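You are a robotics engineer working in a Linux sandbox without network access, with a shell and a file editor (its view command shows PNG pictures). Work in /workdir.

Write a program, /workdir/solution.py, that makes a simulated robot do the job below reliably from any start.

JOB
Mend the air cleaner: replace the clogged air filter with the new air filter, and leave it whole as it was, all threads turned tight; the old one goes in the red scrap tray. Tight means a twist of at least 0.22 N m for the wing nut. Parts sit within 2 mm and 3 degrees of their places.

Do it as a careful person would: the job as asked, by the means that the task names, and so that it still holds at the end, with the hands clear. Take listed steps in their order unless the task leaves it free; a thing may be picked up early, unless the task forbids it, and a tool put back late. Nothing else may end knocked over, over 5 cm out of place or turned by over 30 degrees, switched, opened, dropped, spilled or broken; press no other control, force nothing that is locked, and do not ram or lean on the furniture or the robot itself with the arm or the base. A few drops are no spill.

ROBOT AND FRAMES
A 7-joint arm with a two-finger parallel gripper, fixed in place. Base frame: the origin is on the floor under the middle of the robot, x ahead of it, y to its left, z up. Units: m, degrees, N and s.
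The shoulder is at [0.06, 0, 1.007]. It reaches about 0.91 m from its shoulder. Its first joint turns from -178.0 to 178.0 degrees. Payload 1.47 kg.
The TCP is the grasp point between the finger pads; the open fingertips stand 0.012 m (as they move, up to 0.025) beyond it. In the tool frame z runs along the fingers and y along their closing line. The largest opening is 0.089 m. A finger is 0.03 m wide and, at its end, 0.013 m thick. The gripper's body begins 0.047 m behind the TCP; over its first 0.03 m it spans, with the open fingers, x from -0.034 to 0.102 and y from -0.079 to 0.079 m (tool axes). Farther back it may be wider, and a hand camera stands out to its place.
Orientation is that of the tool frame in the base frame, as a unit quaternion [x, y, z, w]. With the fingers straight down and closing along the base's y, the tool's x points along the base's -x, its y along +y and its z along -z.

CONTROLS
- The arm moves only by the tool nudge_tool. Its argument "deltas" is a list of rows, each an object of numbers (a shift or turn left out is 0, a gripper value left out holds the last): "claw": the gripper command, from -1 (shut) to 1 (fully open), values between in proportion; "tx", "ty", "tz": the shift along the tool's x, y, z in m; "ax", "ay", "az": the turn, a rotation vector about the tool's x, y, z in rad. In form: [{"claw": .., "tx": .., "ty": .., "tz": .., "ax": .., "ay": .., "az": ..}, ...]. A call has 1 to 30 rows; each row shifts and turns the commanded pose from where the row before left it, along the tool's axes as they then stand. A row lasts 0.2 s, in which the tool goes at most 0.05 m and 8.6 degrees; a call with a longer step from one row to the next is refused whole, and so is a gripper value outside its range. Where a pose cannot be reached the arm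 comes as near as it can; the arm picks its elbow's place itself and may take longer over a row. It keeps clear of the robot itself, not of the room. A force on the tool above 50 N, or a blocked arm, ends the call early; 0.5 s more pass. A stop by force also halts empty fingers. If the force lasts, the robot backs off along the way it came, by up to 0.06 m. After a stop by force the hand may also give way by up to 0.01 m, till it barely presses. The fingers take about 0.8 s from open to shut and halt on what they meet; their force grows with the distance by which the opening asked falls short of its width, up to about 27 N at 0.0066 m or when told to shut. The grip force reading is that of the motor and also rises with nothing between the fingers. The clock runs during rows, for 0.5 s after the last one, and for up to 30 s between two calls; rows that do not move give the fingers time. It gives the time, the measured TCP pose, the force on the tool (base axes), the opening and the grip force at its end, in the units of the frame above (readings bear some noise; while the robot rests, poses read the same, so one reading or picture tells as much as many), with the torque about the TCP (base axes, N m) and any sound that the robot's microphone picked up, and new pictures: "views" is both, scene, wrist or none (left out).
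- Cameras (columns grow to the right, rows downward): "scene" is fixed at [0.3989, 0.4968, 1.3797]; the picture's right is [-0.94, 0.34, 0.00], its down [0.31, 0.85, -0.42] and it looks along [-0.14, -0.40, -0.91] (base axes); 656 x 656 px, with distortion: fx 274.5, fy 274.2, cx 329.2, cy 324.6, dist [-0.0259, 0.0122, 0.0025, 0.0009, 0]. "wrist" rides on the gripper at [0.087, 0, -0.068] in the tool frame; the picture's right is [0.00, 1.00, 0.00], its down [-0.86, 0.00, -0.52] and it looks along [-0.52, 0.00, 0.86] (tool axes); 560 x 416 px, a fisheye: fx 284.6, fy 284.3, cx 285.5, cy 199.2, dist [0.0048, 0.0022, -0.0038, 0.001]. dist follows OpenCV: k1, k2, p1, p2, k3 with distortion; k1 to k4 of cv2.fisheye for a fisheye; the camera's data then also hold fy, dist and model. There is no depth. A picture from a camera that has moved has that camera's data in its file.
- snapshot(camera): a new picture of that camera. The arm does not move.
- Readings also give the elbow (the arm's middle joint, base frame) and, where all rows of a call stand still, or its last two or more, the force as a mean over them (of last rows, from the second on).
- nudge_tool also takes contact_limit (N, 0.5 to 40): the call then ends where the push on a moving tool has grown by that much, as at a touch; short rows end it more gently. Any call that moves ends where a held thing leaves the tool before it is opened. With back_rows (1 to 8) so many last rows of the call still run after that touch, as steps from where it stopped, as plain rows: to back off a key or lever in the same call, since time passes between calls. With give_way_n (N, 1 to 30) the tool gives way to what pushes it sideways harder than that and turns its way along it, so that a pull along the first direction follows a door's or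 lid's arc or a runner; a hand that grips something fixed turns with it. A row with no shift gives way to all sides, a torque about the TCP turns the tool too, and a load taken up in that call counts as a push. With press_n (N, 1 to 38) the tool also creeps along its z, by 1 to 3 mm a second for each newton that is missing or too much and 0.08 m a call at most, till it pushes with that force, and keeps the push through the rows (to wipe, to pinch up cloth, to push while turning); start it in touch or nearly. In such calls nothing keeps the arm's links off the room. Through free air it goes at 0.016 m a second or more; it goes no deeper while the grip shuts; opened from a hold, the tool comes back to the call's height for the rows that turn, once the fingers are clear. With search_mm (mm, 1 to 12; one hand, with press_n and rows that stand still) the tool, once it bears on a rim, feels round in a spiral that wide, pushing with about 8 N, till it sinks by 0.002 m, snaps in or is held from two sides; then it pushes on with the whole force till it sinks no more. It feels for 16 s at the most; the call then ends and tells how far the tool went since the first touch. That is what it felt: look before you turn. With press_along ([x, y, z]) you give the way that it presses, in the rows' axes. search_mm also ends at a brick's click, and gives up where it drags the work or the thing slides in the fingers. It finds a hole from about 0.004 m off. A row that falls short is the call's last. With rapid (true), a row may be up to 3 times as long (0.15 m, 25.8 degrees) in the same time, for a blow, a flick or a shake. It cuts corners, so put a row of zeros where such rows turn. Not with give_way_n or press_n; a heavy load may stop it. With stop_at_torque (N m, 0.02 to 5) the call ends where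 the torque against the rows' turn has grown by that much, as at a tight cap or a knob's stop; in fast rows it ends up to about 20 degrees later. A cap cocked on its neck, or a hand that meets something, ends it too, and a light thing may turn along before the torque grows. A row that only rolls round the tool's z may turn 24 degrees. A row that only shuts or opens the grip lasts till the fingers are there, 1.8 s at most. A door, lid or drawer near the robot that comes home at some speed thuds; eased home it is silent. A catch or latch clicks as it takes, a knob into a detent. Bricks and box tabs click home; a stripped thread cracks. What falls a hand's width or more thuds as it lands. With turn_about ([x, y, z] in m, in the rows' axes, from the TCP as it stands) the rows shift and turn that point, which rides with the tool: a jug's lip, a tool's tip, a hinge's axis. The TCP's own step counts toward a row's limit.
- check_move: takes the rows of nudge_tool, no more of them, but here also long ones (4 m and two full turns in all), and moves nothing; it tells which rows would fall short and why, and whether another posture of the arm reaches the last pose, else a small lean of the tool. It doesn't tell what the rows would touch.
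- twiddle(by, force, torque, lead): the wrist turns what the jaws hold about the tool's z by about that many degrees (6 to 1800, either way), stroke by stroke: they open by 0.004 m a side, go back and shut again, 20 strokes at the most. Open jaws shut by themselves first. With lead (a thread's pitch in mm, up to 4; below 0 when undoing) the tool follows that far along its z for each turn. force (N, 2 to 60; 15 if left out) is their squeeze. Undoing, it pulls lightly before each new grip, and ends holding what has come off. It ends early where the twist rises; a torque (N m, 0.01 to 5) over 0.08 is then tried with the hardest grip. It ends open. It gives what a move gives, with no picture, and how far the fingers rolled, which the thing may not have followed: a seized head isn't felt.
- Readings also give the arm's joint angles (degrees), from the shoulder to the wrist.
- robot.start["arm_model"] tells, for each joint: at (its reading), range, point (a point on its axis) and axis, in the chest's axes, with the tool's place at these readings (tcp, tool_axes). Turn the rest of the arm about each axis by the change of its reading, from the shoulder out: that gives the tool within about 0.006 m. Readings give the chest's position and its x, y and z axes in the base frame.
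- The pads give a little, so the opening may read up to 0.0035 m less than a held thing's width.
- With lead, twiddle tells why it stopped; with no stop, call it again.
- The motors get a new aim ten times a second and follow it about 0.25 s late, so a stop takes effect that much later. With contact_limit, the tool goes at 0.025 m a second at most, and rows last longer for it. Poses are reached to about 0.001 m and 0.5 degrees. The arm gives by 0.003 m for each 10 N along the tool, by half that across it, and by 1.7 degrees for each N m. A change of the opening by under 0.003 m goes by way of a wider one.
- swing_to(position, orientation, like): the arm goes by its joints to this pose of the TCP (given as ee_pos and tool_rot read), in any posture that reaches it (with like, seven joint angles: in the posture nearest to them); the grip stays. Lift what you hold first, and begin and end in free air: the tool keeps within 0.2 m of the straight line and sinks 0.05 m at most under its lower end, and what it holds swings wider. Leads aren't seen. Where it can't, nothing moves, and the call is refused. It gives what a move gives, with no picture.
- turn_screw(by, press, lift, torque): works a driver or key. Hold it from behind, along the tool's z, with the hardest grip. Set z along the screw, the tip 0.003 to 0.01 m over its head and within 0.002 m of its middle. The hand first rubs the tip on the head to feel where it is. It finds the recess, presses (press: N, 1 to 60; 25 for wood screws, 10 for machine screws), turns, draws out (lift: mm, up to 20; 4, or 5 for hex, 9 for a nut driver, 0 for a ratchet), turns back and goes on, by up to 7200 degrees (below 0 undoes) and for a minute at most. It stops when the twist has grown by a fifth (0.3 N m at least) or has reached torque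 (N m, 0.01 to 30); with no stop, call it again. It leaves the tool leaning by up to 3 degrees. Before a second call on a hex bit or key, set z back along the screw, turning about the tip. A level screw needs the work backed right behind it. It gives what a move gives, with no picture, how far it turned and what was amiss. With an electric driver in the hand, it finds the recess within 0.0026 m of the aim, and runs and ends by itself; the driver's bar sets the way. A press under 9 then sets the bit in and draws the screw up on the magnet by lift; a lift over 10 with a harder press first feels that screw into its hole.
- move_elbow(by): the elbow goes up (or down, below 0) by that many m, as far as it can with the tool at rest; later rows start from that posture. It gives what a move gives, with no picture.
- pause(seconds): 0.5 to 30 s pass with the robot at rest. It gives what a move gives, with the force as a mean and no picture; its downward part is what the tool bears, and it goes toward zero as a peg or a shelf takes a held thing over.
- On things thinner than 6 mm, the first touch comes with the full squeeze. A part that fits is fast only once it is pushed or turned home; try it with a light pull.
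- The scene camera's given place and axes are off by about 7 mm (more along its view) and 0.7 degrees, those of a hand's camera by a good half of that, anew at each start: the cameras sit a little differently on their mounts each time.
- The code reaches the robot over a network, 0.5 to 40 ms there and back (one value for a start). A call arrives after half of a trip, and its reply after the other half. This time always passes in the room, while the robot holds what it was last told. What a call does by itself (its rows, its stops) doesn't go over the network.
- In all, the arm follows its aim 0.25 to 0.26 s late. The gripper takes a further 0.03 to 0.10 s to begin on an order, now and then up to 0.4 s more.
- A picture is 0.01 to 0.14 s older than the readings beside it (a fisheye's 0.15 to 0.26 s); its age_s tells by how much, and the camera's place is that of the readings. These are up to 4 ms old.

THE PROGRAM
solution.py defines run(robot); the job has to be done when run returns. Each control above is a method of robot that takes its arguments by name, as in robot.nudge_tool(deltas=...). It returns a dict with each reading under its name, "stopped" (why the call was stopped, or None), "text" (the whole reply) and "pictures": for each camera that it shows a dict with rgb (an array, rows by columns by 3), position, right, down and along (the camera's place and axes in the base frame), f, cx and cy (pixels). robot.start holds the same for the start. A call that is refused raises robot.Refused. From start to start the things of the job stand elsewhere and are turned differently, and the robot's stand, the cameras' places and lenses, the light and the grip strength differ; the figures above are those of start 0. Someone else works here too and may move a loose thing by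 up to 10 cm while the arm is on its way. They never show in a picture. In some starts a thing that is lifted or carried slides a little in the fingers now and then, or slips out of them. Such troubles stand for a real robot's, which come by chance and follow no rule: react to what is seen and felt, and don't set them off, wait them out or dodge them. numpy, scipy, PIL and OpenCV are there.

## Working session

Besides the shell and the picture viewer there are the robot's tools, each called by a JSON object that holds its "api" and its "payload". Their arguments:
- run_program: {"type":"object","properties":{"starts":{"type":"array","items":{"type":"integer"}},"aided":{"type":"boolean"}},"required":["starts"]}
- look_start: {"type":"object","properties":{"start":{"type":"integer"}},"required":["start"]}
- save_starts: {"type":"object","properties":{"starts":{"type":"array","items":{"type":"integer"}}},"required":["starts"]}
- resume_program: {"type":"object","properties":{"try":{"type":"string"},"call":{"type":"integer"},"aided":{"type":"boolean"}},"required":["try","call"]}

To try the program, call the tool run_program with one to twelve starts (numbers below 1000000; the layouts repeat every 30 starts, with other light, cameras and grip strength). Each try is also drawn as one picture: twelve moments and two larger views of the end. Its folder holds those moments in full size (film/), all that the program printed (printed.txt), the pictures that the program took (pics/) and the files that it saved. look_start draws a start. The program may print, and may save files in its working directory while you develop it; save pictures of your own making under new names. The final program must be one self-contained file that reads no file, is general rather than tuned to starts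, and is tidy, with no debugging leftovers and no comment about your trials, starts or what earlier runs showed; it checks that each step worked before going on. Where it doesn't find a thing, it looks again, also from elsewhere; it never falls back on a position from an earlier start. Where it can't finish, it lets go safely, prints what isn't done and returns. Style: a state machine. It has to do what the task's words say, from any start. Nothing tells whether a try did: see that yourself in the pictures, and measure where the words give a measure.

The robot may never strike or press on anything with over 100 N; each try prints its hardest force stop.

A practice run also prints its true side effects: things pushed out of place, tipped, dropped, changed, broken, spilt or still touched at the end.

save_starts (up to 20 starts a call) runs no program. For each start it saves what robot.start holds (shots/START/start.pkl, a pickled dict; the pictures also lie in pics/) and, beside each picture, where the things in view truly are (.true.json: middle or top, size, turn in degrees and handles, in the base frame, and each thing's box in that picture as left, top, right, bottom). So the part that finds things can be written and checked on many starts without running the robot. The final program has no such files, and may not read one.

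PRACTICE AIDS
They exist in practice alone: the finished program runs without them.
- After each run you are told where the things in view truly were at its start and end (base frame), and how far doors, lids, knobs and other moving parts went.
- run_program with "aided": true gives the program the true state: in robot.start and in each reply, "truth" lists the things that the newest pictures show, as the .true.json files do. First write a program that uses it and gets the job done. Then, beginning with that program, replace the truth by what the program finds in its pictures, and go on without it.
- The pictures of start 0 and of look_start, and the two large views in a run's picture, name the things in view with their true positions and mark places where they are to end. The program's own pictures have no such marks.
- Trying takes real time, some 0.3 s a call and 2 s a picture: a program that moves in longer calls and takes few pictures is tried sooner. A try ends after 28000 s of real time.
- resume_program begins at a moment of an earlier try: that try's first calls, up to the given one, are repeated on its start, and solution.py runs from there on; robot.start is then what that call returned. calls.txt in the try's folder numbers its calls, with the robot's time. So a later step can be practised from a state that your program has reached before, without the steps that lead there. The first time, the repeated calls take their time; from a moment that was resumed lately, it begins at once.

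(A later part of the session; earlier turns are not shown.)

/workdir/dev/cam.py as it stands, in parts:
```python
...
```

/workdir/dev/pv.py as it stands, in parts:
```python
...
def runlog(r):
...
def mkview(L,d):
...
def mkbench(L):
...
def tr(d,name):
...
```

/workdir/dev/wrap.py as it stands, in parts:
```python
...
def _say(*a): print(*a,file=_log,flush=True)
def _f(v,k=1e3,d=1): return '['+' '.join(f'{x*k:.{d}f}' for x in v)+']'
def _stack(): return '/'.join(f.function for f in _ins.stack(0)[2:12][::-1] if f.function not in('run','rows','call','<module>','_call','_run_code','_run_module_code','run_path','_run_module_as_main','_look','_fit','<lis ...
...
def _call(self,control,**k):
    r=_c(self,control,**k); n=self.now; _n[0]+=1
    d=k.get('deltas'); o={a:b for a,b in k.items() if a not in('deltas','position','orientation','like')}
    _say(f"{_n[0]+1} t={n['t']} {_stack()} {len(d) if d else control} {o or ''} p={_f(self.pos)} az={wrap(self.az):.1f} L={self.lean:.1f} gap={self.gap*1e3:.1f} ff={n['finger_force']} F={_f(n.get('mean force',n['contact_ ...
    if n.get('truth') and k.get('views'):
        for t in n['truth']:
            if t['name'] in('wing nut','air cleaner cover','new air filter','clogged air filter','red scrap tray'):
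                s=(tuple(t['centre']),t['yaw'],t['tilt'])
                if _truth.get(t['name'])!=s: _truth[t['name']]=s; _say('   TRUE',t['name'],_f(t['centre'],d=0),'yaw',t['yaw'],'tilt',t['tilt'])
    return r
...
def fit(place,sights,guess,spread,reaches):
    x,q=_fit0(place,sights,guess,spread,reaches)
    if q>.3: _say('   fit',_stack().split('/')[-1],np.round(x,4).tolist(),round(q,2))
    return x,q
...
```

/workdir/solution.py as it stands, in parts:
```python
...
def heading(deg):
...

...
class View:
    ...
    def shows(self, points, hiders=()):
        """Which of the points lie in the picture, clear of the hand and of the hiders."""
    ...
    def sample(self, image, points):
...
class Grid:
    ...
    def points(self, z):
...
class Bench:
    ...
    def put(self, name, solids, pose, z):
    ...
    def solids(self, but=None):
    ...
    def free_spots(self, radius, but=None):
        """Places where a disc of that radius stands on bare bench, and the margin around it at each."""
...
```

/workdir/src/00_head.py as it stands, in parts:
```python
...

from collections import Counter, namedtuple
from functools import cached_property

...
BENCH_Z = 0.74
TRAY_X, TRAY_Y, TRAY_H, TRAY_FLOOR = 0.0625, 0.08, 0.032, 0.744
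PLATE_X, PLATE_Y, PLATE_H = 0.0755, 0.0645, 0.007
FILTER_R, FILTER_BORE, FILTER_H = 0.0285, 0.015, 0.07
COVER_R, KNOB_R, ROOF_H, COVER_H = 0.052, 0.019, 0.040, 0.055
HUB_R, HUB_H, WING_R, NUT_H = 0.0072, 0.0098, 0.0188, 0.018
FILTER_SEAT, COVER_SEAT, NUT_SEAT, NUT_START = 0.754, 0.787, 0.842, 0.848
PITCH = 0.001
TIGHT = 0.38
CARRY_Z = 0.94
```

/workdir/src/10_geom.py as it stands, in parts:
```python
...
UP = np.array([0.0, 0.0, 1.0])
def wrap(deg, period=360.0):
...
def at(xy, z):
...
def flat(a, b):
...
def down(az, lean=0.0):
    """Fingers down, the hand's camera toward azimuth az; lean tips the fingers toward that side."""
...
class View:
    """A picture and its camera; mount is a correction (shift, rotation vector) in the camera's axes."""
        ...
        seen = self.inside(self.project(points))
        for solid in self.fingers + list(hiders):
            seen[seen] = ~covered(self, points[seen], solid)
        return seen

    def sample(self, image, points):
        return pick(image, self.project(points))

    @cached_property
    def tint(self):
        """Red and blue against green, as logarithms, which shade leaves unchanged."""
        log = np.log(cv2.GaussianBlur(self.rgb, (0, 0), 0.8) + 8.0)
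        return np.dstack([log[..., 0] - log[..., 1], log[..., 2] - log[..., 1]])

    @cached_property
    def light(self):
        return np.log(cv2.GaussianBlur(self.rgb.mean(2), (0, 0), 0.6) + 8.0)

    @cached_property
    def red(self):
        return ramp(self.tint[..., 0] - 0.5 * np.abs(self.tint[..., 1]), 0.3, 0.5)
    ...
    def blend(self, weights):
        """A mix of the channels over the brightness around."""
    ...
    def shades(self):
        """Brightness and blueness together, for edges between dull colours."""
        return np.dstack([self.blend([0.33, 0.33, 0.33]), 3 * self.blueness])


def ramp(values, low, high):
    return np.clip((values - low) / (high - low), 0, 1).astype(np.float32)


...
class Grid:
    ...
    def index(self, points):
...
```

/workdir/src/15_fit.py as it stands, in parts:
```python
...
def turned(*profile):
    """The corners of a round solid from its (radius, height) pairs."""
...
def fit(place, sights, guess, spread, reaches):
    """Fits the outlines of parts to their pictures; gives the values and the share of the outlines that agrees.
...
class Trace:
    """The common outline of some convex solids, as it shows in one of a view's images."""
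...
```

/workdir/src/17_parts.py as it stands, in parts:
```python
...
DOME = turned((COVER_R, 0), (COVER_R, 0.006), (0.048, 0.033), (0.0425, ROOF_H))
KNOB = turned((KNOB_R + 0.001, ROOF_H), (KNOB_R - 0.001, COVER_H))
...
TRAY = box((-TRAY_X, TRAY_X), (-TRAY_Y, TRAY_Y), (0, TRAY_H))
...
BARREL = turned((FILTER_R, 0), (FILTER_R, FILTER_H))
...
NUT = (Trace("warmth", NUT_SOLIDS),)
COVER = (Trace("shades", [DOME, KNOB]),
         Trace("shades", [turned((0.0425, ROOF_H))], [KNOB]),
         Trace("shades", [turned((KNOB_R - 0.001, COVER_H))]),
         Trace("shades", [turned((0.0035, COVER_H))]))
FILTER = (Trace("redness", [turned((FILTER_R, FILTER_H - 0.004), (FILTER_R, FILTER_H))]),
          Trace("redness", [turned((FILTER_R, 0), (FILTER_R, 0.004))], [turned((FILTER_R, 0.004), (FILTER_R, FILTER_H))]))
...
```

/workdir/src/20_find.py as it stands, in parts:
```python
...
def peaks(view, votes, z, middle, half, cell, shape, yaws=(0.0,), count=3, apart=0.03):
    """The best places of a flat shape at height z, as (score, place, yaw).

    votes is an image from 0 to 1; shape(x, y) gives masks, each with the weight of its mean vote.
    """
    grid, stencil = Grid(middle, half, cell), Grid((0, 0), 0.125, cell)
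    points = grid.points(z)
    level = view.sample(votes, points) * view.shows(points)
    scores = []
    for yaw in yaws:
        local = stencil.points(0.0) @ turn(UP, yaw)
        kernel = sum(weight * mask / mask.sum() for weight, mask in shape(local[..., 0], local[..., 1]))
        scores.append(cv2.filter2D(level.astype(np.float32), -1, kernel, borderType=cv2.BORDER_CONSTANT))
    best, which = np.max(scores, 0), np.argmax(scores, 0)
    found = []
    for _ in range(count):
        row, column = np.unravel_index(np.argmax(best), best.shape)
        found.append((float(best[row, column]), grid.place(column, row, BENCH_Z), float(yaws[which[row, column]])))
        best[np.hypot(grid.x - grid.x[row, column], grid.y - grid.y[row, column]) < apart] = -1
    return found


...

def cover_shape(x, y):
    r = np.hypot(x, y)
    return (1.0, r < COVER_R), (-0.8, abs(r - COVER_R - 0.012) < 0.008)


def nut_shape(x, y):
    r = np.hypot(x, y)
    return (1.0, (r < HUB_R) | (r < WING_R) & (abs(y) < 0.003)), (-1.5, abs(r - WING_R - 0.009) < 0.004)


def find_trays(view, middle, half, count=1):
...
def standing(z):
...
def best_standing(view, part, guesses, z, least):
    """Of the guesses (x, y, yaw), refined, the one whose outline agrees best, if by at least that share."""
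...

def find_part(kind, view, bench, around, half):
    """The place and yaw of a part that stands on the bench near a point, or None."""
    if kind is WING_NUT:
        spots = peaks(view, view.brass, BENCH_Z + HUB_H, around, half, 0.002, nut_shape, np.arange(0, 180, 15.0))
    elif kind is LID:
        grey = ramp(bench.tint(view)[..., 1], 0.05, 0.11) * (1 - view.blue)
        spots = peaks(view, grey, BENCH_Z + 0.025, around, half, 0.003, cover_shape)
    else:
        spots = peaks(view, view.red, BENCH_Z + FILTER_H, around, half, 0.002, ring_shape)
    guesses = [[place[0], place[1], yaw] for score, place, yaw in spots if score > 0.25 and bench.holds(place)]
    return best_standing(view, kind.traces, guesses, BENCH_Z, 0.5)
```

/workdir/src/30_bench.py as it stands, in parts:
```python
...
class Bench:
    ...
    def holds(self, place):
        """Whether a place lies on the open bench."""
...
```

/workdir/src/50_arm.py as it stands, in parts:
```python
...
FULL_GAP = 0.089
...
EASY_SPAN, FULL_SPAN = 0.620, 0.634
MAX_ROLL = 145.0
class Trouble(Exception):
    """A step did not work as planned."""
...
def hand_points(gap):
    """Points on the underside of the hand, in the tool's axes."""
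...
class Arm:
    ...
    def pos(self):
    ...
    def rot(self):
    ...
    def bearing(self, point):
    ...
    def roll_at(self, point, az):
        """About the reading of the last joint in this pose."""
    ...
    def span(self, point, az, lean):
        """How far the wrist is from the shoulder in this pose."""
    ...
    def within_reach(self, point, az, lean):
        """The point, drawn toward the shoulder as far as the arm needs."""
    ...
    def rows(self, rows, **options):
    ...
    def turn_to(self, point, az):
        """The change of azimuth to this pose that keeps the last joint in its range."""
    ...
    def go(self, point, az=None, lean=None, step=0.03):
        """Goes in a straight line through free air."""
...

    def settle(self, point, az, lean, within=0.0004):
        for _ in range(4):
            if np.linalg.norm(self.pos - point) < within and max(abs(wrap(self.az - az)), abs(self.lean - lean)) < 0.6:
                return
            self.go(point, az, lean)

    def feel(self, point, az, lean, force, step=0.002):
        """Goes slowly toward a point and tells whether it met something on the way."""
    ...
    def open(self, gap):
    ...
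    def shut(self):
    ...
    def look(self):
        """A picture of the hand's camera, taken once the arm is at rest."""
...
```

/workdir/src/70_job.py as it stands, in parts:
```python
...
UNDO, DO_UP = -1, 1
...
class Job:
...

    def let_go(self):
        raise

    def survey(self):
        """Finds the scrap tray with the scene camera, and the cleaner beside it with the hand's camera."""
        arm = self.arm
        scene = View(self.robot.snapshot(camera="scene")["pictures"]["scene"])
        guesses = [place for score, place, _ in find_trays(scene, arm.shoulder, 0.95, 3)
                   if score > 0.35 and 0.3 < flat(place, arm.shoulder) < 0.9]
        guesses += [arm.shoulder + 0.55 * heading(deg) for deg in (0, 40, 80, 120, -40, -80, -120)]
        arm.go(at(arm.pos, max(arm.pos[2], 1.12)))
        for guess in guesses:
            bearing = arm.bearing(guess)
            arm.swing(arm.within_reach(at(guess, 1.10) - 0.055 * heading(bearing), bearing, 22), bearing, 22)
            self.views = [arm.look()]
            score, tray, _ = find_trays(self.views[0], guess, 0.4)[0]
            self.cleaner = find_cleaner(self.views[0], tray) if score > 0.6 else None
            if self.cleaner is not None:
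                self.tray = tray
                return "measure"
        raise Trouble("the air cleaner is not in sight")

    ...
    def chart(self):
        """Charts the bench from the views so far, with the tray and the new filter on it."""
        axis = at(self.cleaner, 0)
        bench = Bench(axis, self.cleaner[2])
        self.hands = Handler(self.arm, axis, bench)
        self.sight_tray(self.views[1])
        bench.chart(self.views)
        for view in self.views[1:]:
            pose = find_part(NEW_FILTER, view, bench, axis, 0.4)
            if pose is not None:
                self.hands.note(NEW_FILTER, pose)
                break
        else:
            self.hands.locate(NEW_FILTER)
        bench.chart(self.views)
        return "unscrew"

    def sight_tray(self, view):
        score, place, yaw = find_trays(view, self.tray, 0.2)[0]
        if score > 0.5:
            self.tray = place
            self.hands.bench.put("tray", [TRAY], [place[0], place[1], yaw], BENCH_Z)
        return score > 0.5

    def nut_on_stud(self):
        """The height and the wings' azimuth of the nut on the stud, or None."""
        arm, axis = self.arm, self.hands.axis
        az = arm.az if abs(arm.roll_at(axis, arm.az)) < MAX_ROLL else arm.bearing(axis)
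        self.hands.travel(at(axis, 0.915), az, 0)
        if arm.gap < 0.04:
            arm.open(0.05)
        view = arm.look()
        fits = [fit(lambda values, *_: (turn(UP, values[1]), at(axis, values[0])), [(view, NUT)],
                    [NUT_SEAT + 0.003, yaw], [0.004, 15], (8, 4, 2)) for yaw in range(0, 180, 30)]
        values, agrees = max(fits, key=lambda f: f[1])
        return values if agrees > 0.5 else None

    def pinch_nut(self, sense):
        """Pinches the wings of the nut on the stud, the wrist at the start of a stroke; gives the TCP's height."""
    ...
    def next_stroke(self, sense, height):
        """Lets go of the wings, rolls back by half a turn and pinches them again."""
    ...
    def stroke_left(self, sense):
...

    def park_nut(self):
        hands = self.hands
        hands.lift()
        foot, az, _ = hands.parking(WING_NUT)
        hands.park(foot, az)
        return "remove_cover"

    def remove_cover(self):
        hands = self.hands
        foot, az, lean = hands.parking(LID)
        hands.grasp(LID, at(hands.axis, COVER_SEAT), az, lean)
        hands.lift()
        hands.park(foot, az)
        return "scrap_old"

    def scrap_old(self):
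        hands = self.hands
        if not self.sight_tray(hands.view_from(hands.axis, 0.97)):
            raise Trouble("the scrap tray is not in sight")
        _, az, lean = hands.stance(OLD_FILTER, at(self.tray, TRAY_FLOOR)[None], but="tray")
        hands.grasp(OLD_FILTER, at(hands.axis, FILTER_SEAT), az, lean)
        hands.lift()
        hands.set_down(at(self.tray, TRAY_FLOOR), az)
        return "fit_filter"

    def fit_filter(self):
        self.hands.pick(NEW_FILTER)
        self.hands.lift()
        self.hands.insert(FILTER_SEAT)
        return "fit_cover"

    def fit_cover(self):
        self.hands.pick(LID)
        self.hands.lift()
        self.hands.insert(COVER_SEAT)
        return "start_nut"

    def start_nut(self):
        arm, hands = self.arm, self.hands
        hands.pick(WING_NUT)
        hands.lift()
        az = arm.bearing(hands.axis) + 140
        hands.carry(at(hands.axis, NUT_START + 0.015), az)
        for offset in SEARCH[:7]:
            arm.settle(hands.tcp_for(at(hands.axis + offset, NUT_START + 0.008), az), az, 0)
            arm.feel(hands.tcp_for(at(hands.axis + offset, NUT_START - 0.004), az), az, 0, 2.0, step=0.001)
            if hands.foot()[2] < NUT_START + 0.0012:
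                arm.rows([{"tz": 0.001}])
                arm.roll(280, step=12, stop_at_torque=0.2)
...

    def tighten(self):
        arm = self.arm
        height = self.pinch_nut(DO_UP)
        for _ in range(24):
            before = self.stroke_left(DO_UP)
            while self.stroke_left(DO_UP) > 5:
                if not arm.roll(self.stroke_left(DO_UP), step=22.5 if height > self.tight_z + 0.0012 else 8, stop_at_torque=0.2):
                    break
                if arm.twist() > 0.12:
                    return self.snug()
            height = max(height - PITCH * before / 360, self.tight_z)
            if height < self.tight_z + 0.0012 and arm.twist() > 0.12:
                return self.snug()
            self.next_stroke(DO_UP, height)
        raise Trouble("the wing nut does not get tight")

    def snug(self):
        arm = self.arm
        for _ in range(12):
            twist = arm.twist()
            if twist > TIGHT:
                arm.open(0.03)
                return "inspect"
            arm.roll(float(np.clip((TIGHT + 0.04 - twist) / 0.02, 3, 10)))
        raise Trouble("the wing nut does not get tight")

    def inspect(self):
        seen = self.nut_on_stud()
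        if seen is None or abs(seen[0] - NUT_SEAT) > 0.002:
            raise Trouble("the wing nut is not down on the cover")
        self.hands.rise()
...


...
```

View /tmp/m.png

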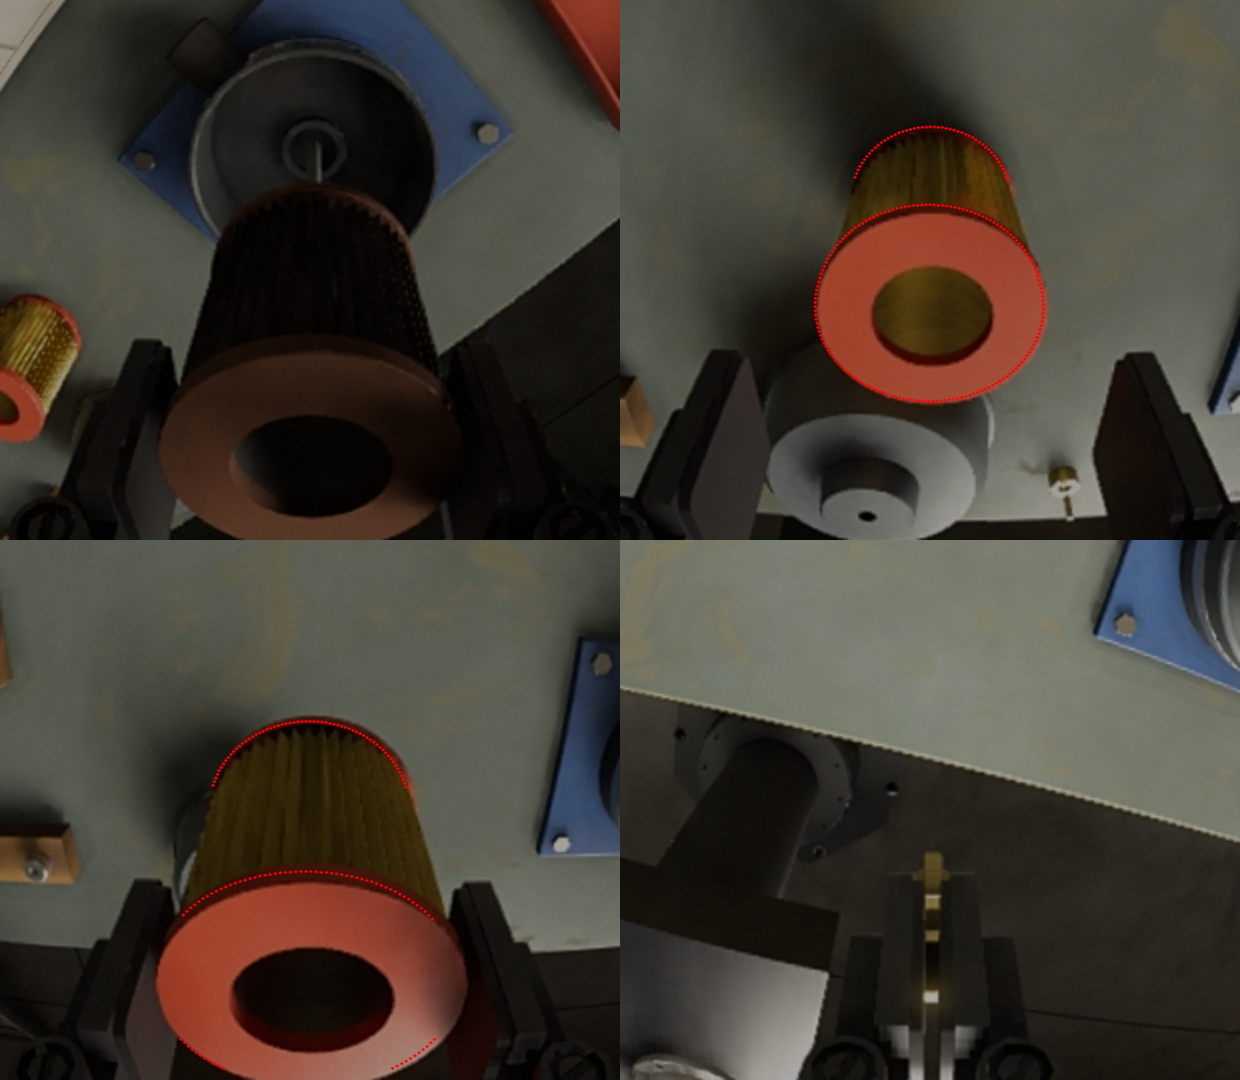

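```bash
cd /workdir; cat > /tmp/t11.py <<'E'
exec(open('/workdir/dev/pv.py').read())
exec(open('/workdir/src/50_arm.py').read())
View.rosy=cached_property(lambda s: np.dstack([s.redness, 0.5*s.shades[...,0]])); View.rosy.__set_name__(View,'rosy')
def model(R,T,B,kind):
    H=FILTER_H
    cap=turned((R,H-T),(R,H)); foot=turned((R,0),(R,T)); body=turned((R,T),(R,H))
    if kind==0: return (Trace("redness",[cap]),Trace("redness",[foot],[body]))
    if kind==1: return (Trace("rosy",[turned((R,H))]),Trace("rosy",[turned((B,H))]),Trace("rosy",[foot],[body]))
    if kind==2: return (Trace("redness",[turned((R,H))]),Trace("rosy",[turned((B,H))]),Trace("redness",[foot],[body]))
D=[]
for s in (32,36,39,42):
    L=runlog(f'012_start{s}')
    ds=[d for d in L['views'] if d['where'].startswith('fit_filter')]
    hand=[d for d in ds if d['where'].endswith('check_hold')][:3]; bench=[d for d in ds if d['where'].endswith('pick')][-2:]
    D.append((s,[(d,mkview(L,d)) for d in hand],[(d,mkview(L,d)) for d in bench]))
for R,T,B,k in [(.0285,.004,.015,0),(.029,.005,.015,0),(.0285,.004,.015,1),(.029,.004,.015,1),(.029,.004,.0145,2),(.029,.004,.015,2)]:
    M=model(R,T,B,k); print('model',R,T,B,k)
    for s,hand,bench in D:
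        o=[]
        for d,v in hand[:2]:
            lean=float(np.degrees(np.arcsin(d['rot'][2,0]))); l0=5*round(lean/5)
            f0=down(0,l0).T@(-(UP*(0.061+0.015*abs(np.sin(np.radians(l0))))-0.010*down(0,l0)[:,2]))
            x,q=fit(lambda x,*_:(d['rot']@down(0,x[3]).T,d['pos']+d['rot']@x[:3]),[(v,M)],[*f0,l0],[.004,.001,.004,4],(10,6,3,2))
            o.append(f"{np.round((x[:3]-f0)*1e3,1)} {x[3]-l0:.1f} q{q:.2f}")
        for d,v in bench:
            t=np.array(tr(d,'new air filter')['centre'])
            x,q=fit(standing(BENCH_Z),[(v,M)],[t[0],t[1],0],[.01,.01,15],(8,4,2)); e=d['rot'].T@at(x[:2]-t[:2],0)
            o.append(f"B{np.round(e[:2]*1e3,1)} q{q:.2f}")
        print(' ',s,*o)
E
python3 /tmp/t11.py
```

```text
model 0.0285 0.004 0.015 0
  32 [ 1.9 -0.3 -2.1] 0.6 q0.98 [ 2.3 -0.3 -2.1] 0.4 q0.94 B[-0.  -0.5] q0.94 B[-1.3 -1.2] q0.55
  36 [ 0.9 -0.2 -1.7] 0.1 q0.97 [ 1.2  0.  -1.8] 0.1 q0.91 B[0.6 0. ] q0.97 B[ 0.4 -0. ] q0.80
  39 [ 2.2 -0.3 -1.4] -0.4 q0.99 [ 2.5 -0.4 -0.9] -0.6 q0.99 B[ 0.2 -0.3] q0.92 B[0.3 0. ] q0.71
  42 [ 2.2  0.9 -2.4] 0.7 q0.99 [ 2.8  0.6 -3. ] 0.6 q0.95 B[-0.3  0.3] q0.91 B[-1.5  0.5] q0.52
model 0.029 0.005 0.015 0
  32 [ 1.1 -0.2 -1.1] -0.1 q0.98 [ 1.5 -0.2 -1.2] -0.3 q0.99 B[-0.2 -0.5] q0.94 B[-0.7 -0.7] q0.86
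  36 [-0.  -0.2 -0.5] -0.6 q1.00 [ 0.2 -0.  -0.7] -0.6 q0.95 B[0.5 0.2] q0.97 B[-0.1  0.3] q0.93
  39 [ 0.8 -0.4 -0.1] -0.5 q0.98 [ 1.2 -0.5  0.5] -0.7 q0.98 B[ 0.2 -0.1] q0.90 B[0. 0.] q0.98
  42 [ 1.4  0.9 -1.2] -0.0 q1.00 [ 1.9  0.6 -1.8] -0.2 q0.94 B[-0.3  0.4] q0.87 B[-0.7  0.7] q0.81
model 0.0285 0.004 0.015 1
  32 [ 1.9 -0.4 -1.7] -0.1 q0.99 [ 2.2 -0.4 -1.7] -0.3 q0.92 B[ 0.2 -0.5] q0.97 B[-0.3 -0.6] q0.73
  36 [ 1.  -0.3 -2.6] 2.1 q0.65 [ 1.2 -0.  -2.6] 2.1 q0.68 B[1.4 0.1] q0.61 B[0.1 0.4] q0.65
  39 [-0.1 -0.3  2.8] -0.2 q0.71 [ 0.4 -0.5  3. ] -0.4 q0.69 B[ 0.3 -0.3] q0.86 B[ 0.5 -0.1] q0.56
  42 [ 2.2  1.  -1.9] -0.0 q0.98 [ 2.7  0.6 -2.4] -0.2 q0.99 B[0.2 0.5] q0.95 B[-0.4  0.8] q0.75
model 0.029 0.004 0.015 1
  32 [ 1.1 -0.4 -1. ] -0.2 q0.98 [ 1.5 -0.3 -1. ] -0.4 q0.95 B[ 0.1 -0.5] q1.00 B[-0.6 -0.7] q0.97
  36 [ 0.  -0.3 -1.6] 1.9 q0.71 [ 0.3 -0.1 -1.7] 1.9 q0.70 B[0.8 0.2] q0.82 B[0.2 0.3] q0.79
  39 [-1.1 -0.3  3.5] -0.2 q0.75 [ 1.2 -0.4  0.3] -0.4 q0.80 B[ 0.2 -0.1] q0.88 B[0.1 0.1] q0.88
  42 [ 1.4  1.  -1.2] -0.1 q0.99 [ 1.9  0.6 -1.7] -0.2 q0.99 B[-0.   0.4] q0.99 B[-0.7  0.7] q1.00
model 0.029 0.004 0.0145 2
  32 [ 1.2 -0.2 -1.3] -0.1 q0.76 [ 1.3 -0.2 -1.8] 2.3 q0.64 B[ 0.3 -0.5] q1.00 B[-0.5 -0.8] q0.87
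  36 [ 0.  -0.3 -1.5] 1.9 q0.64 [ 0.3 -0.2 -1.7] 1.8 q0.61 B[0.8 0.2] q0.92 B[0.2 0.2] q0.77
  39 [-0.5 -0.3  2.4] -0.2 q0.82 [ 0.1 -0.4  2.5] -0.4 q0.82 B[ 0.2 -0.1] q0.93 B[0.1 0. ] q0.92
  42 [ 1.5  0.9 -1.8] 0.1 q0.76 [ 2.1  0.7 -2.4] 0.0 q0.74 B[0.1 0.3] q0.99 B[-0.6  0.6] q0.80
model 0.029 0.004 0.015 2
  32 [ 1.1 -0.4 -1.1] -0.2 q0.94 [ 1.5 -0.3 -1.1] -0.3 q0.94 B[ 0.2 -0.6] q0.99 B[-0.6 -0.7] q0.94
  36 [ 0.  -0.3 -1.5] 1.9 q0.71 [ 0.3 -0.2 -1.6] 1.9 q0.70 B[0.8 0.2] q0.83 B[0.1 0.3] q0.79
  39 [-1.1 -0.4  3.5] -0.3 q0.75 [ 1.1 -0.4  0.5] -0.4 q0.78 B[ 0.2 -0.1] q0.88 B[0.1 0.1] q0.89
  42 [ 1.4  1.  -1.2] -0.0 q0.97 [ 1.9  0.6 -1.8] -0.1 q0.96 B[0.1 0.4] q0.99 B[-0.6  0.7] q0.99
```

```bash
cd /workdir; python3 - <<'E'
import re
def sub(f,a,b,n=1):
    s=open(f).read(); assert a in s,(f,a); open(f,'w').write(s.replace(a,b,n))
sub('src/00_head.py','FILTER_R, FILTER_BORE, FILTER_H = 0.0285, 0.015, 0.07','FILTER_R, FILTER_BORE, FILTER_H, CAP_H = 0.0292, 0.015, 0.07, 0.005')
sub('src/00_head.py','from functools','from dataclasses import dataclass\nfrom functools')
s=open('src/17_parts.py').read()
s=s[:s.index('FILTER = (')]+'''FILTER = (Trace("redness", [turned((FILTER_R, FILTER_H - CAP_H), (FILTER_R, FILTER_H))]),
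          Trace("redness", [turned((FILTER_R, 0), (FILTER_R, CAP_H))], [turned((FILTER_R, CAP_H), (FILTER_R, FILTER_H))]))


@dataclass(eq=False)
class Kind:
    """A loose thing. grip is the height over its foot at which the pads take it, depth that place's way beyond the TCP."""

    name: str
    traces: tuple
    solids: list
    width: float = 0.0
    opening: float = 0.0
    grip: float = 0.0
    depth: float = 0.0


WING_NUT = Kind("wing nut", NUT, [turned((WING_R, 0), (WING_R, NUT_H))], 0.0035, 0.008, 0.0150, 0.020)
LID = Kind("cover", COVER, [DOME, KNOB], 0.037, 0.060, 0.048, 0.018)
NEW_FILTER = Kind("new filter", FILTER, [BARREL], 0.0567, 0.076, 0.061, 0.010)
OLD_FILTER = Kind("clogged filter", FILTER, [BARREL], 0.0567, 0.072, 0.061, 0.010)
SCRAP_TRAY = Kind("scrap tray", (Trace("redness", [TRAY]),), [TRAY])
'''
open('src/17_parts.py','w').write(s)
sub('src/10_geom.py','''    @cached_property
    def light(self):
        return np.log(cv2.GaussianBlur(self.rgb.mean(2), (0, 0), 0.6) + 8.0)

''','')
sub('src/10_geom.py','''        return np.dstack([self.blend([0.33, 0.33, 0.33]), 3 * self.blueness])
''','''        return np.dstack([self.blend([0.33, 0.33, 0.33]), 3 * self.blueness])

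    @cached_property
    def dark(self):
        return ramp(-self.shades[..., 0], -0.75, -0.45)
''')
sub('src/20_find.py','''def nut_shape''','''def hole_shape(x, y):
    r = np.hypot(x, y)
    return (1.0, r < 0.003), (-4.0, (r > 0.006) & (r < 0.015))


def nut_shape''')
sub('src/20_find.py','''        grey = ramp(bench.tint(view)[..., 1], 0.05, 0.11) * (1 - view.blue)
        spots = peaks(view, grey, BENCH_Z + 0.025, around, half, 0.003, cover_shape)
''','''        grey = ramp(bench.tint(view)[..., 1], 0.03, 0.08) * (1 - view.blue)
        spots = peaks(view, grey, BENCH_Z + 0.025, around, half, 0.003, cover_shape)
        spots += peaks(view, view.dark, BENCH_Z + COVER_H, around, half, 0.0015, hole_shape)
    elif kind is SCRAP_TRAY:
        spots = find_trays(view, around, half)
''')
E
cat > /tmp/t12.py <<'E'
exec(open('/workdir/dev/pv.py').read())
for s in (32,36,39,42):
    L=runlog(f'012_start{s}'); b=mkbench(L)
    for d in L['views']:
        w=d['where']
        if not(w.startswith('fit_cover') and not w.endswith('check_hold') or w.startswith('scrap_old')): continue
        v=mkview(L,d); t=tr(d,'air cleaner cover'); o=[]
        if t and w.startswith('fit_cover'):
            t0=time.time(); p=find_part(LID,v,b,t['centre'],0.2)
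            hs=peaks(v,v.dark,BENCH_Z+COVER_H,t['centre'],0.2,0.0015,hole_shape)
            o+=['cover',None if p is None else np.round((p[:2]-t['centre'][:2])*1e3,1),[(round(a,2),round(flat(c,t['centre'])*1e3)) for a,c,_ in hs],round(time.time()-t0,1)]
        t=tr(d,'red scrap tray')
        if t and w.startswith('scrap_old'):
            if w.endswith('check_hold'): v.fingers=v.fingers+[(BARREL-[0,0,.071])@(d['rot']@down(0,np.degrees(np.arcsin(d['rot'][2,0]))).T).T+d['pos']+UP*(-0.0)]
            sp=find_trays(v,t['centre'],0.2)[0]
            x,q=fit(standing(BENCH_Z),[(v,SCRAP_TRAY.traces)],[*sp[1][:2],sp[2]],[.01,.01,15],(8,4,2))
            o+=['tray',round(sp[0],2),np.round((sp[1][:2]-t['centre'][:2])*1e3),np.round((x[:2]-t['centre'][:2])*1e3,1),round(wrap(x[2]-t['yaw'],180),1),round(q,2),b.holds(sp[1])]
        print(s,w.split('/')[-1],round(d['pos'][2],3),*o)
E
python3 /tmp/t12.py
```

```text
32 view_from 0.97 tray 0.74 [20. 20.] [ 1.5 21.9] -89.9 0.5 False
32 check_hold 0.942 tray 0.86 [0. 0.] [ 1.7 -5.3] -0.1 0.78 False
32 check_hold 0.846 tray 0.37 [30. 20.] [29.  17.3] 65.7 0.08 False
32 pick 0.915 cover [-0.4 -0.5] [(0.99, 2), (0.74, 79), (0.59, 119)] 2.6
32 view_from 0.95 cover [-0.5 -0.6] [(0.99, 0), (0.69, 69), (0.59, 240)] 2.6
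32 view_from 0.951 cover [ 0.2 -0.1] [(1.0, 0), (0.61, 124), (0.58, 67)] 2.3
32 view_from 0.951 cover [-0.5  1.1] [(0.97, 0), (0.59, 223), (0.54, 228)] 2.5
32 view_from 0.95 cover [ 1.  -1.8] [(0.98, 1), (0.87, 216), (0.61, 39)] 2.6
32 view_from 0.95 cover [-0.4  2.5] [(0.8, 1), (0.8, 36), (0.49, 105)] 2.2
36 view_from 0.97 tray 0.76 [5. 0.] [-4.4  1.9] 0.3 0.49 False
36 check_hold 0.939 tray 0.93 [0. 0.] [-2.5  2.4] 0.2 0.47 False
36 check_hold 0.846 tray 0.52 [25. 10.] [22.4 -4.8] 88.5 0.33 False
36 pick 0.92 cover [-0.2 -0.2] [(1.0, 0), (0.98, 222), (0.96, 254)] 2.5
36 pick 0.855 cover [-0.3 -0.2] [(1.0, 0), (0.96, 212), (0.93, 243)] 2.3
39 view_from 0.97 tray 0.83 [20. -5.] [24.5 -9.6] 89.2 0.38 False
39 check_hold 0.941 tray 0.91 [0. 0.] [1.6 3.9] -0.9 0.61 False
39 check_hold 0.842 tray 0.41 [35.  5.] [35.4  4.4] 63.7 0.06 False
42 view_from 0.97 tray 0.97 [0. 0.] [ 2.9 -1. ] -0.5 0.67 False
42 check_hold 0.94 tray 0.75 [ 0. -5.] [ 3.3 -1.1] -0.6 0.8 False
42 check_hold 0.846 tray 0.55 [0. 5.] [1.  0.3] -0.6 0.73 False
42 pick 0.917 cover [0.5 0. ] [(0.98, 2), (0.91, 132), (0.56, 200)] 2.2
42 pick 0.852 cover [ 0.1 -0.3] [(0.97, 2), (0.65, 199), (0.57, 89)] 2.7
```

```bash
cd /workdir; python3 - <<'E'
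def sub(f,a,b,n=1):
    s=open(f).read(); assert a in s,(f,a); open(f,'w').write(s.replace(a,b,n))
sub('src/17_parts.py','SCRAP_TRAY = Kind("scrap tray", (Trace("redness", [TRAY]),), [TRAY])','SCRAP_TRAY = Kind("scrap tray", (), [TRAY])')
sub('src/20_find.py','''    level = view.sample(votes, points) * view.shows(points)
''','''    level = view.sample(votes, points)
    level[level > 0] *= view.shows(points[level > 0])
''')
sub('src/20_find.py','''def cover_shape(x, y):
    r = np.hypot(x, y)
    return (1.0, r < COVER_R), (-0.8, abs(r - COVER_R - 0.012) < 0.008)


''','')
s=open('src/20_find.py').read()
s=s[:s.index('def find_part')]+'''def find_part(kind, view, bench, around, half):
    """The place and yaw of a thing that stands on the bench near a point, or None."""
    if kind is SCRAP_TRAY:
        score, place, yaw = find_trays(view, around, half)[0]
        return np.array([place[0], place[1], yaw]) if score > 0.6 else None
    if kind is WING_NUT:
        spots = peaks(view, view.brass, BENCH_Z + HUB_H, around, half, 0.002, nut_shape, np.arange(0, 180, 15.0))
    elif kind is LID:
        spots = peaks(view, view.dark, BENCH_Z + COVER_H, around, half, 0.0015, hole_shape, count=5)
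    else:
        spots = peaks(view, view.red, BENCH_Z + FILTER_H, around, half, 0.002, ring_shape)
    guesses = [[place[0], place[1], yaw] for score, place, yaw in spots if score > 0.25 and bench.holds(place)]
    return best_standing(view, kind.traces, guesses, BENCH_Z, 0.5)
'''
open('src/20_find.py','w').write(s)
sub('src/50_arm.py','''    def settle(self, point, az, lean, within=0.0004):
        for _ in range(4):
            if np.linalg.norm(self.pos - point) < within and max(abs(wrap(self.az - az)), abs(self.lean - lean)) < 0.6:
                return
            self.go(point, az, lean)
''','''    def settle(self, point, az, lean, within=0.0006):
        """Goes to a pose nearby and takes up the play of the joints with small shifts."""
        if np.linalg.norm(self.pos - point) > 0.002 or max(abs(wrap(self.az - az)), abs(self.lean - lean)) > 0.7:
            self.go(point, az, lean)
        for _ in range(4):
            if flat(self.pos, point) < within and abs(self.pos[2] - point[2]) < within + 0.0003:
                return
            shift = 0.6 * self.rot.T @ (point - self.pos)
            self.rows([dict(zip(("tx", "ty", "tz"), map(float, shift))), {}, {}])
''')
E
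cat > src/60_hands.py <<'E'


# ---------------------------------------------------------------- handling the parts

AZIMUTHS = np.arange(0.0, 360.0, 15.0)
LEANS = (0, 5, -5, 10, -10, 15, 20, 25, 30)
SEARCH = [np.zeros(3)] + [radius * heading(deg) for radius, gap in ((0.0015, 60), (0.003, 45)) for deg in range(0, 360, gap)]


@dataclass
class Hold:
    """A part in the fingers: its foot in the tool's axes, the hand's lean at which it is upright, and the camera's error in both."""

    kind: Kind
    foot: np.ndarray
    lean: float
    bias: np.ndarray = 0.0


def grasp_offset(kind, az, lean):
    """From a standing part's foot to the TCP that grasps it."""
    return UP * (kind.grip + 0.015 * abs(np.sin(np.radians(lean)))) - kind.depth * down(az, lean)[:, 2]


class Handler:
    """Finds, picks, carries, sets down and inserts the parts around the cleaner."""

    def __init__(self, arm, axis, bench):
        self.arm, self.axis, self.bench = arm, axis, bench
        self.places = {}
        self.hold = None

    def note(self, kind, pose):
        self.places[kind] = pose
        self.bench.put(kind, kind.solids, pose, BENCH_Z)

    def review(self, view, but=None):
        """Follows the things on the bench that someone has moved, and tells whether there were any."""
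        moved = False
        for kind, pose in list(self.places.items()):
            if kind is not but and kind in self.bench.things:
                seen = find_part(kind, view, self.bench, pose, 0.16)
                if seen is not None and flat(seen, pose) > (0.035 if kind is SCRAP_TRAY else 0.01):
                    self.note(kind, seen)
                    moved = True
        return moved

    def stance(self, kind, feet, bonus=0.0, azimuths=AZIMUTHS, but=None):
        """Of these places and azimuths, the one that leaves the hand most room with least lean: foot, az, lean."""
        arm, room, hand = self.arm, self.bench.room(but or kind), hand_points(kind.opening)
        over, bonus = self.axis + UP * CARRY_Z, np.broadcast_to(bonus, len(feet))
        best = (-np.inf, None)
        for lean in [self.hold.lean] if self.hold else LEANS:
            for az in azimuths:
                tcp = feet + grasp_offset(kind, az, lean)
                roll = arm.roll_at(tcp, az)
                score = bonus - 0.00003 * abs(roll) - abs(lean) * (0.01 if kind is WING_NUT else 0.0006)
                fine = (abs(roll) <= MAX_ROLL) & (arm.span(tcp, az, lean) <= EASY_SPAN) & (score + 0.049 > best[0])
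                if kind is not WING_NUT:
                    fine &= (abs(arm.roll_at(over, az)) <= MAX_ROLL) & (abs(arm.roll_at(over, az) - roll) < 90)
                    fine &= arm.span(over, az, lean) <= FULL_SPAN
                if fine.any():
                    clear = room(tcp[fine][:, None] + hand @ down(az, lean).T).min(1)
                    score = score[fine] + np.minimum(clear, 0.025) + 3 * np.minimum(clear, 0.008)
                    if score.max() > best[0]:
                        best = (score.max(), (feet[fine][np.argmax(score)], az, lean))
        if best[1] is None:
            raise Trouble(f"the hand cannot get at a place for the {kind.name}")
        return best[1]

    def parking(self, kind):
        spots, margins = self.bench.free_spots(abs(kind.solids[0][:, 0]).max(), kind)
        if not len(spots):
            raise Trouble(f"no room for the {kind.name}")
        far = np.linalg.norm((spots - self.axis)[:, :2], axis=1)
        return self.stance(kind, spots, np.minimum(margins, 0.02) - 0.04 * far)

    def rise(self):
        arm = self.arm
        if arm.pos[2] < CARRY_Z - 0.04:
            arm.go(arm.pos + 0.03 * UP, step=0.015)
        if arm.pos[2] < CARRY_Z - 0.005:
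            arm.go(arm.within_reach(at(arm.pos, CARRY_Z), arm.az, arm.lean))

    def travel(self, point, az, lean):
        """Goes up, across and warily down to a point. Wide turns are made over the cleaner, where there is room."""
        arm = self.arm
        if flat(point, arm.pos) > 0.015 or abs(arm.turn_to(point, az)) > 25 or abs(lean - arm.lean) > 3:
            self.rise()
            if abs(arm.turn_to(point, az)) > 25:
                over = at(self.axis, CARRY_Z)
                if flat(arm.pos, over) > 0.03:
                    arm.go(arm.within_reach(over, arm.az, arm.lean))
                arm.go(arm.within_reach(over, az, lean), az, lean)
            arm.go(arm.within_reach(at(point, max(CARRY_Z, point[2])), az, lean), az, lean)
        if point[2] < min(arm.pos[2], CARRY_Z) - 0.01:
            if arm.feel(point, az, lean, 5.0, step=0.005):
                raise Trouble("something is in the hand's way")
        elif np.linalg.norm(point - arm.pos) > 0.003 or abs(wrap(az - arm.az)) > 2:
            arm.go(point, az, lean)

    def view_from(self, place, z):
        """A picture from over a place, the hand turned the way that has room."""
        _, az, lean = self.stance(NEW_FILTER, at(place, z - FILTER_H)[None])
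        self.travel(self.arm.within_reach(at(place, z), az, lean), az, lean)
        return self.arm.look()

    def locate(self, kind):
        """Looks for a thing over the place where it last was, then over the rest of the bench."""
        along = self.bench.grid.rot[:, 0]
        places = [self.places[kind]] if kind in self.places else []
        for place in places + [self.axis + shift * along for shift in (-0.12, 0.0, -0.22, 0.15)]:
            pose = find_part(kind, self.view_from(place, CARRY_Z + 0.01), self.bench, place, 0.25)
            if pose is not None:
                self.note(kind, pose)
                return pose
        raise Trouble(f"the {kind.name} is not in sight")

    def pick(self, kind):
        """Picks a part off the bench, looking again on the way down."""
        arm = self.arm
        pose = self.places[kind] if kind in self.bench.things else self.locate(kind)
        for _ in range(6):
            azimuths = pose[2] + np.array([0.0, 180.0]) if kind is WING_NUT else AZIMUTHS
            foot, az, lean = self.stance(kind, at(pose, BENCH_Z)[None], azimuths=azimuths)
            for height in (0.11, 0.045):
                self.travel(arm.within_reach(foot + grasp_offset(kind, az, lean) + height * UP, az, lean), az, lean)
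                view = arm.look()
                seen = find_part(kind, view, self.bench, pose, 0.15)
                if seen is None:
                    pose = self.locate(kind)
                    break
                turned_by = wrap(seen[2] - az, 180) if kind is WING_NUT else 0
                moved, pose, foot = flat(seen, pose), seen, at(seen, BENCH_Z)
                self.note(kind, pose)
                if moved > 0.012 or abs(turned_by) > 12 or (height > 0.1 and self.review(view, kind)):
                    break
                az += turned_by
            else:
                self.grasp(kind, foot, az, lean)
                del self.bench.things[kind]
                return self.lift()
        raise Trouble(f"the {kind.name} does not stay in place")

    def grasp(self, kind, foot, az, lean):
        arm = self.arm
        tcp = foot + grasp_offset(kind, az, lean)
        self.travel(tcp + 0.04 * UP, az, lean)
        arm.open(max(kind.opening, 0.016))
        arm.settle(tcp + 0.028 * UP, az, lean, 0.001)
        if arm.feel(tcp, az, lean, 3.0, step=0.004):
            raise Trouble(f"the fingers struck something at the {kind.name}")
        arm.settle(tcp, az, lean)
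        arm.shut()
        if abs(arm.gap - kind.width) > min(0.004, 0.6 * kind.width):
            raise Trouble(f"the fingers did not close on the {kind.name}")
        self.hold = Hold(kind, arm.rot.T @ (foot - arm.pos) * [1, 0, 1], arm.lean)
        seen = self.sight_hold(arm.look())
        if seen is not None:
            self.hold.bias = seen - [*self.hold.foot, self.hold.lean]

    def holding(self):
        return self.hold is not None and abs(self.arm.gap - self.hold.kind.width) < min(0.006, 0.6 * self.hold.kind.width)

    def sight_hold(self, view):
        """The foot and the lean of the held part as its outline gives them, or None."""
        arm, hold = self.arm, self.hold
        if hold.kind is WING_NUT:
            return None

        def place(values, *_):
            return arm.rot @ down(0, values[3]).T, arm.pos + arm.rot @ values[:3]

        values, agrees = fit(place, [(view, hold.kind.traces)], np.r_[hold.foot, hold.lean] + hold.bias,
                             [0.004, 0.001, 0.004, 4], (10, 6, 3, 2))
        return values if agrees > 0.55 else None

    def check_hold(self):
        """Makes sure that the part is still in the fingers and follows a slide; gives the picture."""
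        arm, hold = self.arm, self.hold
        view = arm.look()
        if not self.holding():
            raise Trouble(f"the {hold.kind.name} slipped out of the fingers")
        seen = self.sight_hold(view)
        if seen is not None:
            seen -= hold.bias
            if np.linalg.norm(seen[:3] - hold.foot) > 0.0012 or abs(seen[3] - hold.lean) > 1.5:
                hold.foot, hold.lean = seen[:3] * [1, 0, 1], seen[3]
        view.fingers += [solid @ (arm.rot @ down(0, hold.lean).T).T + self.foot() for solid in hold.kind.solids]
        return view

    def lift(self):
        """Draws the held part straight up and checks that it came along."""
        arm = self.arm
        if arm.feel(arm.pos + 0.015 * UP, arm.az, arm.lean, 10.0, step=0.004):
            raise Trouble(f"the {self.hold.kind.name} does not come free")
        self.rise()
        self.check_hold()

    def tcp_for(self, foot, az):
        return foot - down(az, self.hold.lean) @ self.hold.foot

    def foot(self):
        return self.arm.pos + self.arm.rot @ self.hold.foot

    def carry(self, foot, az):
        """Brings the held part's foot to a point, or over it no lower than the height for carrying; gives a picture."""
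        tcp = self.tcp_for(foot, az)
        self.travel(self.arm.within_reach(at(tcp, max(tcp[2], CARRY_Z)), az, self.hold.lean), az, self.hold.lean)
        return self.check_hold()

    def release(self):
        self.arm.open(max(self.hold.kind.opening, 0.02))
        self.hold = None
        self.rise()

    def set_down(self, foot, az):
        name = self.hold.kind.name
        self.travel(self.tcp_for(foot + 0.025 * UP, az), az, self.hold.lean)
        self.check_hold()
        if not self.arm.feel(self.tcp_for(foot - 0.008 * UP, az), az, self.hold.lean, 2.0):
            raise Trouble(f"the {name} did not touch down")
        if self.foot()[2] > foot[2] + 0.015:
            raise Trouble(f"something is in the way of the {name}")
        self.release()

    def park(self):
        """Sets the held part down on a free place of the bench."""
        kind = self.hold.kind
        for _ in range(4):
            foot, az, _ = self.parking(kind)
            if not self.review(self.carry(foot, az)):
                break
        self.set_down(foot, az)
        self.note(kind, np.array([foot[0], foot[1], az]))

    def insert(self, seat):
        """Lowers the held part over the stud to its seat, feeling round for the way in, and lets go."""
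        arm, az, name = self.arm, self.arm.az, self.hold.kind.name
        self.carry(at(self.axis, NUT_START + 0.02), az)
        arm.settle(self.tcp_for(at(self.axis, NUT_START + 0.02), az), az, self.hold.lean, 0.002)
        if arm.feel(self.tcp_for(at(self.axis, seat + 0.028), az), az, self.hold.lean, 4.0, step=0.005):
            raise Trouble(f"the {name} caught on the stud")
        for offset in SEARCH:
            self.check_hold()
            arm.settle(self.tcp_for(at(self.axis + offset, seat + 0.024), az), az, self.hold.lean)
            arm.feel(self.tcp_for(at(self.axis + offset, seat - 0.004), az), az, self.hold.lean, 4.0)
            self.check_hold()
            if self.foot()[2] < seat + 0.003:
                return self.release()
            arm.go(arm.pos + 0.012 * UP)
        raise Trouble(f"the {name} does not go down on its seat")
E
python3 - <<'E'
def sub(f,a,b,n=1):
    s=open(f).read(); assert a in s,(f,a); open(f,'w').write(s.replace(a,b,n))
J='/workdir/src/70_job.py'
sub(J,'''    def let_go(self):
        raise
''','''    def let_go(self):
        """Puts down what the fingers hold, or opens them, and takes the hand up."""
        arm, hands = self.arm, self.hands
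        if hands is None:
            return
        try:
            if hands.holding():
                hands.lift()
                hands.park()
        except (Trouble, self.robot.Refused) as trouble:
            print(f"putting down: {trouble}")
        if hands.hold:
            hands.places[hands.hold.kind], hands.hold = hands.foot(), None
        try:
            arm.open(min(arm.gap + 0.015, FULL_GAP))
            hands.rise()
        except (Trouble, self.robot.Refused) as trouble:
            print(f"withdrawing: {trouble}")
''')
sub(J,"        self.sight_tray(self.views[1])\n","        self.hands.note(SCRAP_TRAY, self.tray)\n")
sub(J,"            score, tray, _ = find_trays(self.views[0], guess, 0.4)[0]","            score, tray, yaw = find_trays(self.views[0], guess, 0.4)[0]")
sub(J,"                self.tray = tray\n","                self.tray = np.array([tray[0], tray[1], yaw])\n")
s=open(J).read()
a=s.index('    def sight_tray'); b=s.index('    def nut_on_stud'); s=s[:a]+s[b:]
a=s.index('    def park_nut'); b=s.index('        az = arm.bearing(hands.axis) + 140')
s=s[:a]+'''    def park_nut(self):
        hands = self.hands
        if hands.hold:
            hands.lift()
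            hands.park()
        elif WING_NUT not in hands.bench.things:
            if self.nut_on_stud() is not None:
                return "unscrew"
            hands.locate(WING_NUT)
        return "remove_cover"

    def on_cleaner(self, kind, seat):
        """The foot of a part that sits on the cleaner, or None."""
        view = self.hands.view_from(self.hands.axis, CARRY_Z)
        fits = [fit(lambda values, *_: (np.eye(3), values), [(view, kind.traces if kind is LID else kind.traces[:1])],
                    at(self.hands.axis, seat + up), [0.002, 0.002, 0.002], (8, 4, 2)) for up in (0, 0.008, 0.018)]
        foot, agrees = max(fits, key=lambda f: f[1])
        return foot if agrees > 0.5 else None

    def remove_cover(self):
        hands = self.hands
        if LID in hands.bench.things:
            return "scrap_old"
        if self.on_cleaner(LID, COVER_SEAT) is None:
            hands.locate(LID)
            return "scrap_old"
        _, az, lean = hands.parking(LID)
        hands.grasp(LID, at(hands.axis, COVER_SEAT), az, lean)
        hands.lift()
        hands.park()
        return "scrap_old"

    def scrap_old(self):
        hands = self.hands
        if self.on_cleaner(OLD_FILTER, FILTER_SEAT) is None and OLD_FILTER in hands.places:
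            hands.pick(OLD_FILTER)
        else:
            _, az, lean = hands.stance(OLD_FILTER, at(hands.places[SCRAP_TRAY], TRAY_FLOOR)[None], but=SCRAP_TRAY)
            hands.grasp(OLD_FILTER, at(hands.axis, FILTER_SEAT), az, lean)
            hands.lift()
        for _ in range(4):
            foot, az, _ = hands.stance(OLD_FILTER, at(hands.places[SCRAP_TRAY], TRAY_FLOOR)[None], but=SCRAP_TRAY)
            seen = find_part(SCRAP_TRAY, hands.carry(foot, az), hands.bench, foot, 0.2)
            hands.note(SCRAP_TRAY, hands.locate(SCRAP_TRAY) if seen is None else seen)
            if flat(hands.places[SCRAP_TRAY], foot) < 0.012:
                hands.set_down(foot, az)
                return "fit_filter"
        raise Trouble("the scrap tray does not stay in place")

    def fit_filter(self):
        self.hands.pick(NEW_FILTER)
        self.hands.insert(FILTER_SEAT)
        return "fit_cover"

    def fit_cover(self):
        self.hands.pick(LID)
        self.hands.insert(COVER_SEAT)
        return "start_nut"

    def start_nut(self):
        arm, hands = self.arm, self.hands
        hands.pick(WING_NUT)
'''+s[b:]
a=s.index('    def tighten'); b=s.index('    def inspect')
s=s[:a]+'''    def tighten(self):
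        arm = self.arm
        height = self.pinch_nut(DO_UP)
        for _ in range(24):
            stroke = self.stroke_left(DO_UP)
            while self.stroke_left(DO_UP) > 5:
                step = 22.5 if height > self.tight_z + 0.0015 else 8
                if not arm.roll(self.stroke_left(DO_UP), step, stop_at_torque=0.2):
                    break
                if self.snug():
                    arm.open(0.03)
                    return "inspect"
            height = max(height - PITCH * stroke / 360, self.tight_z)
            self.next_stroke(DO_UP, height)
        raise Trouble("the wing nut does not get tight")

    def snug(self):
        """Turns on by small steps while the nut resists, and tells whether it became tight."""
        arm = self.arm
        for steps in range(1, 11):
            arm.roll(5)
            twist = arm.twist()
            if twist > TIGHT:
                return True
            if twist < 0.1 and steps >= 3:
                break
        return False

'''+s[b:]
open(J,'w').write(s)
sub(J,"        hands.carry(at(hands.axis, NUT_START + 0.015), az)\n","        hands.carry(at(hands.axis, NUT_START), az)\n        hands.travel(hands.tcp_for(at(hands.axis, NUT_START + 0.015), az), az, 0)\n        hands.check_hold()\n")
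sub('/workdir/src/00_head.py','from collections import Counter, namedtuple','from collections import Counter')
W='/workdir/dev/wrap.py'
sub(W,"if _truth.get(t['name'])!=s: _truth[t['name']]=s; _say('   TRUE',t['name'],_f(t['centre'],d=0),'yaw',t['yaw'],'tilt',t['tilt'])",
"rel=self.rot.T@(np.array(t['centre'])-self.pos); held=np.linalg.norm(rel)<.05 and n['finger_force']>5\n                if _truth.get(t['name'])!=s: _truth[t['name']]=s; _say('   HELD' if held else '   TRUE',t['name'],_f(rel) if held else _f(t['centre'],d=0),'yaw',t['yaw'],'tilt',t['tilt'])")
sub(W,"if q>.3: _say('   fit',_stack().split('/')[-1]","if q>.3: _say('   fit','/'.join(_stack().split('/')[-2:])")
E
cat > dev/mk.sh <<'E'
#!/bin/bash
cd /workdir; cat src/*.py dev/wrap.py > solution.py; python3 -m pyflakes solution.py 2>/dev/null | grep -v "redefinition" | head; python3 -c "import ast;ast.parse(open('solution.py').read())"
E
chmod +x dev/mk.sh; dev/mk.sh
```

```text
(no output)
```

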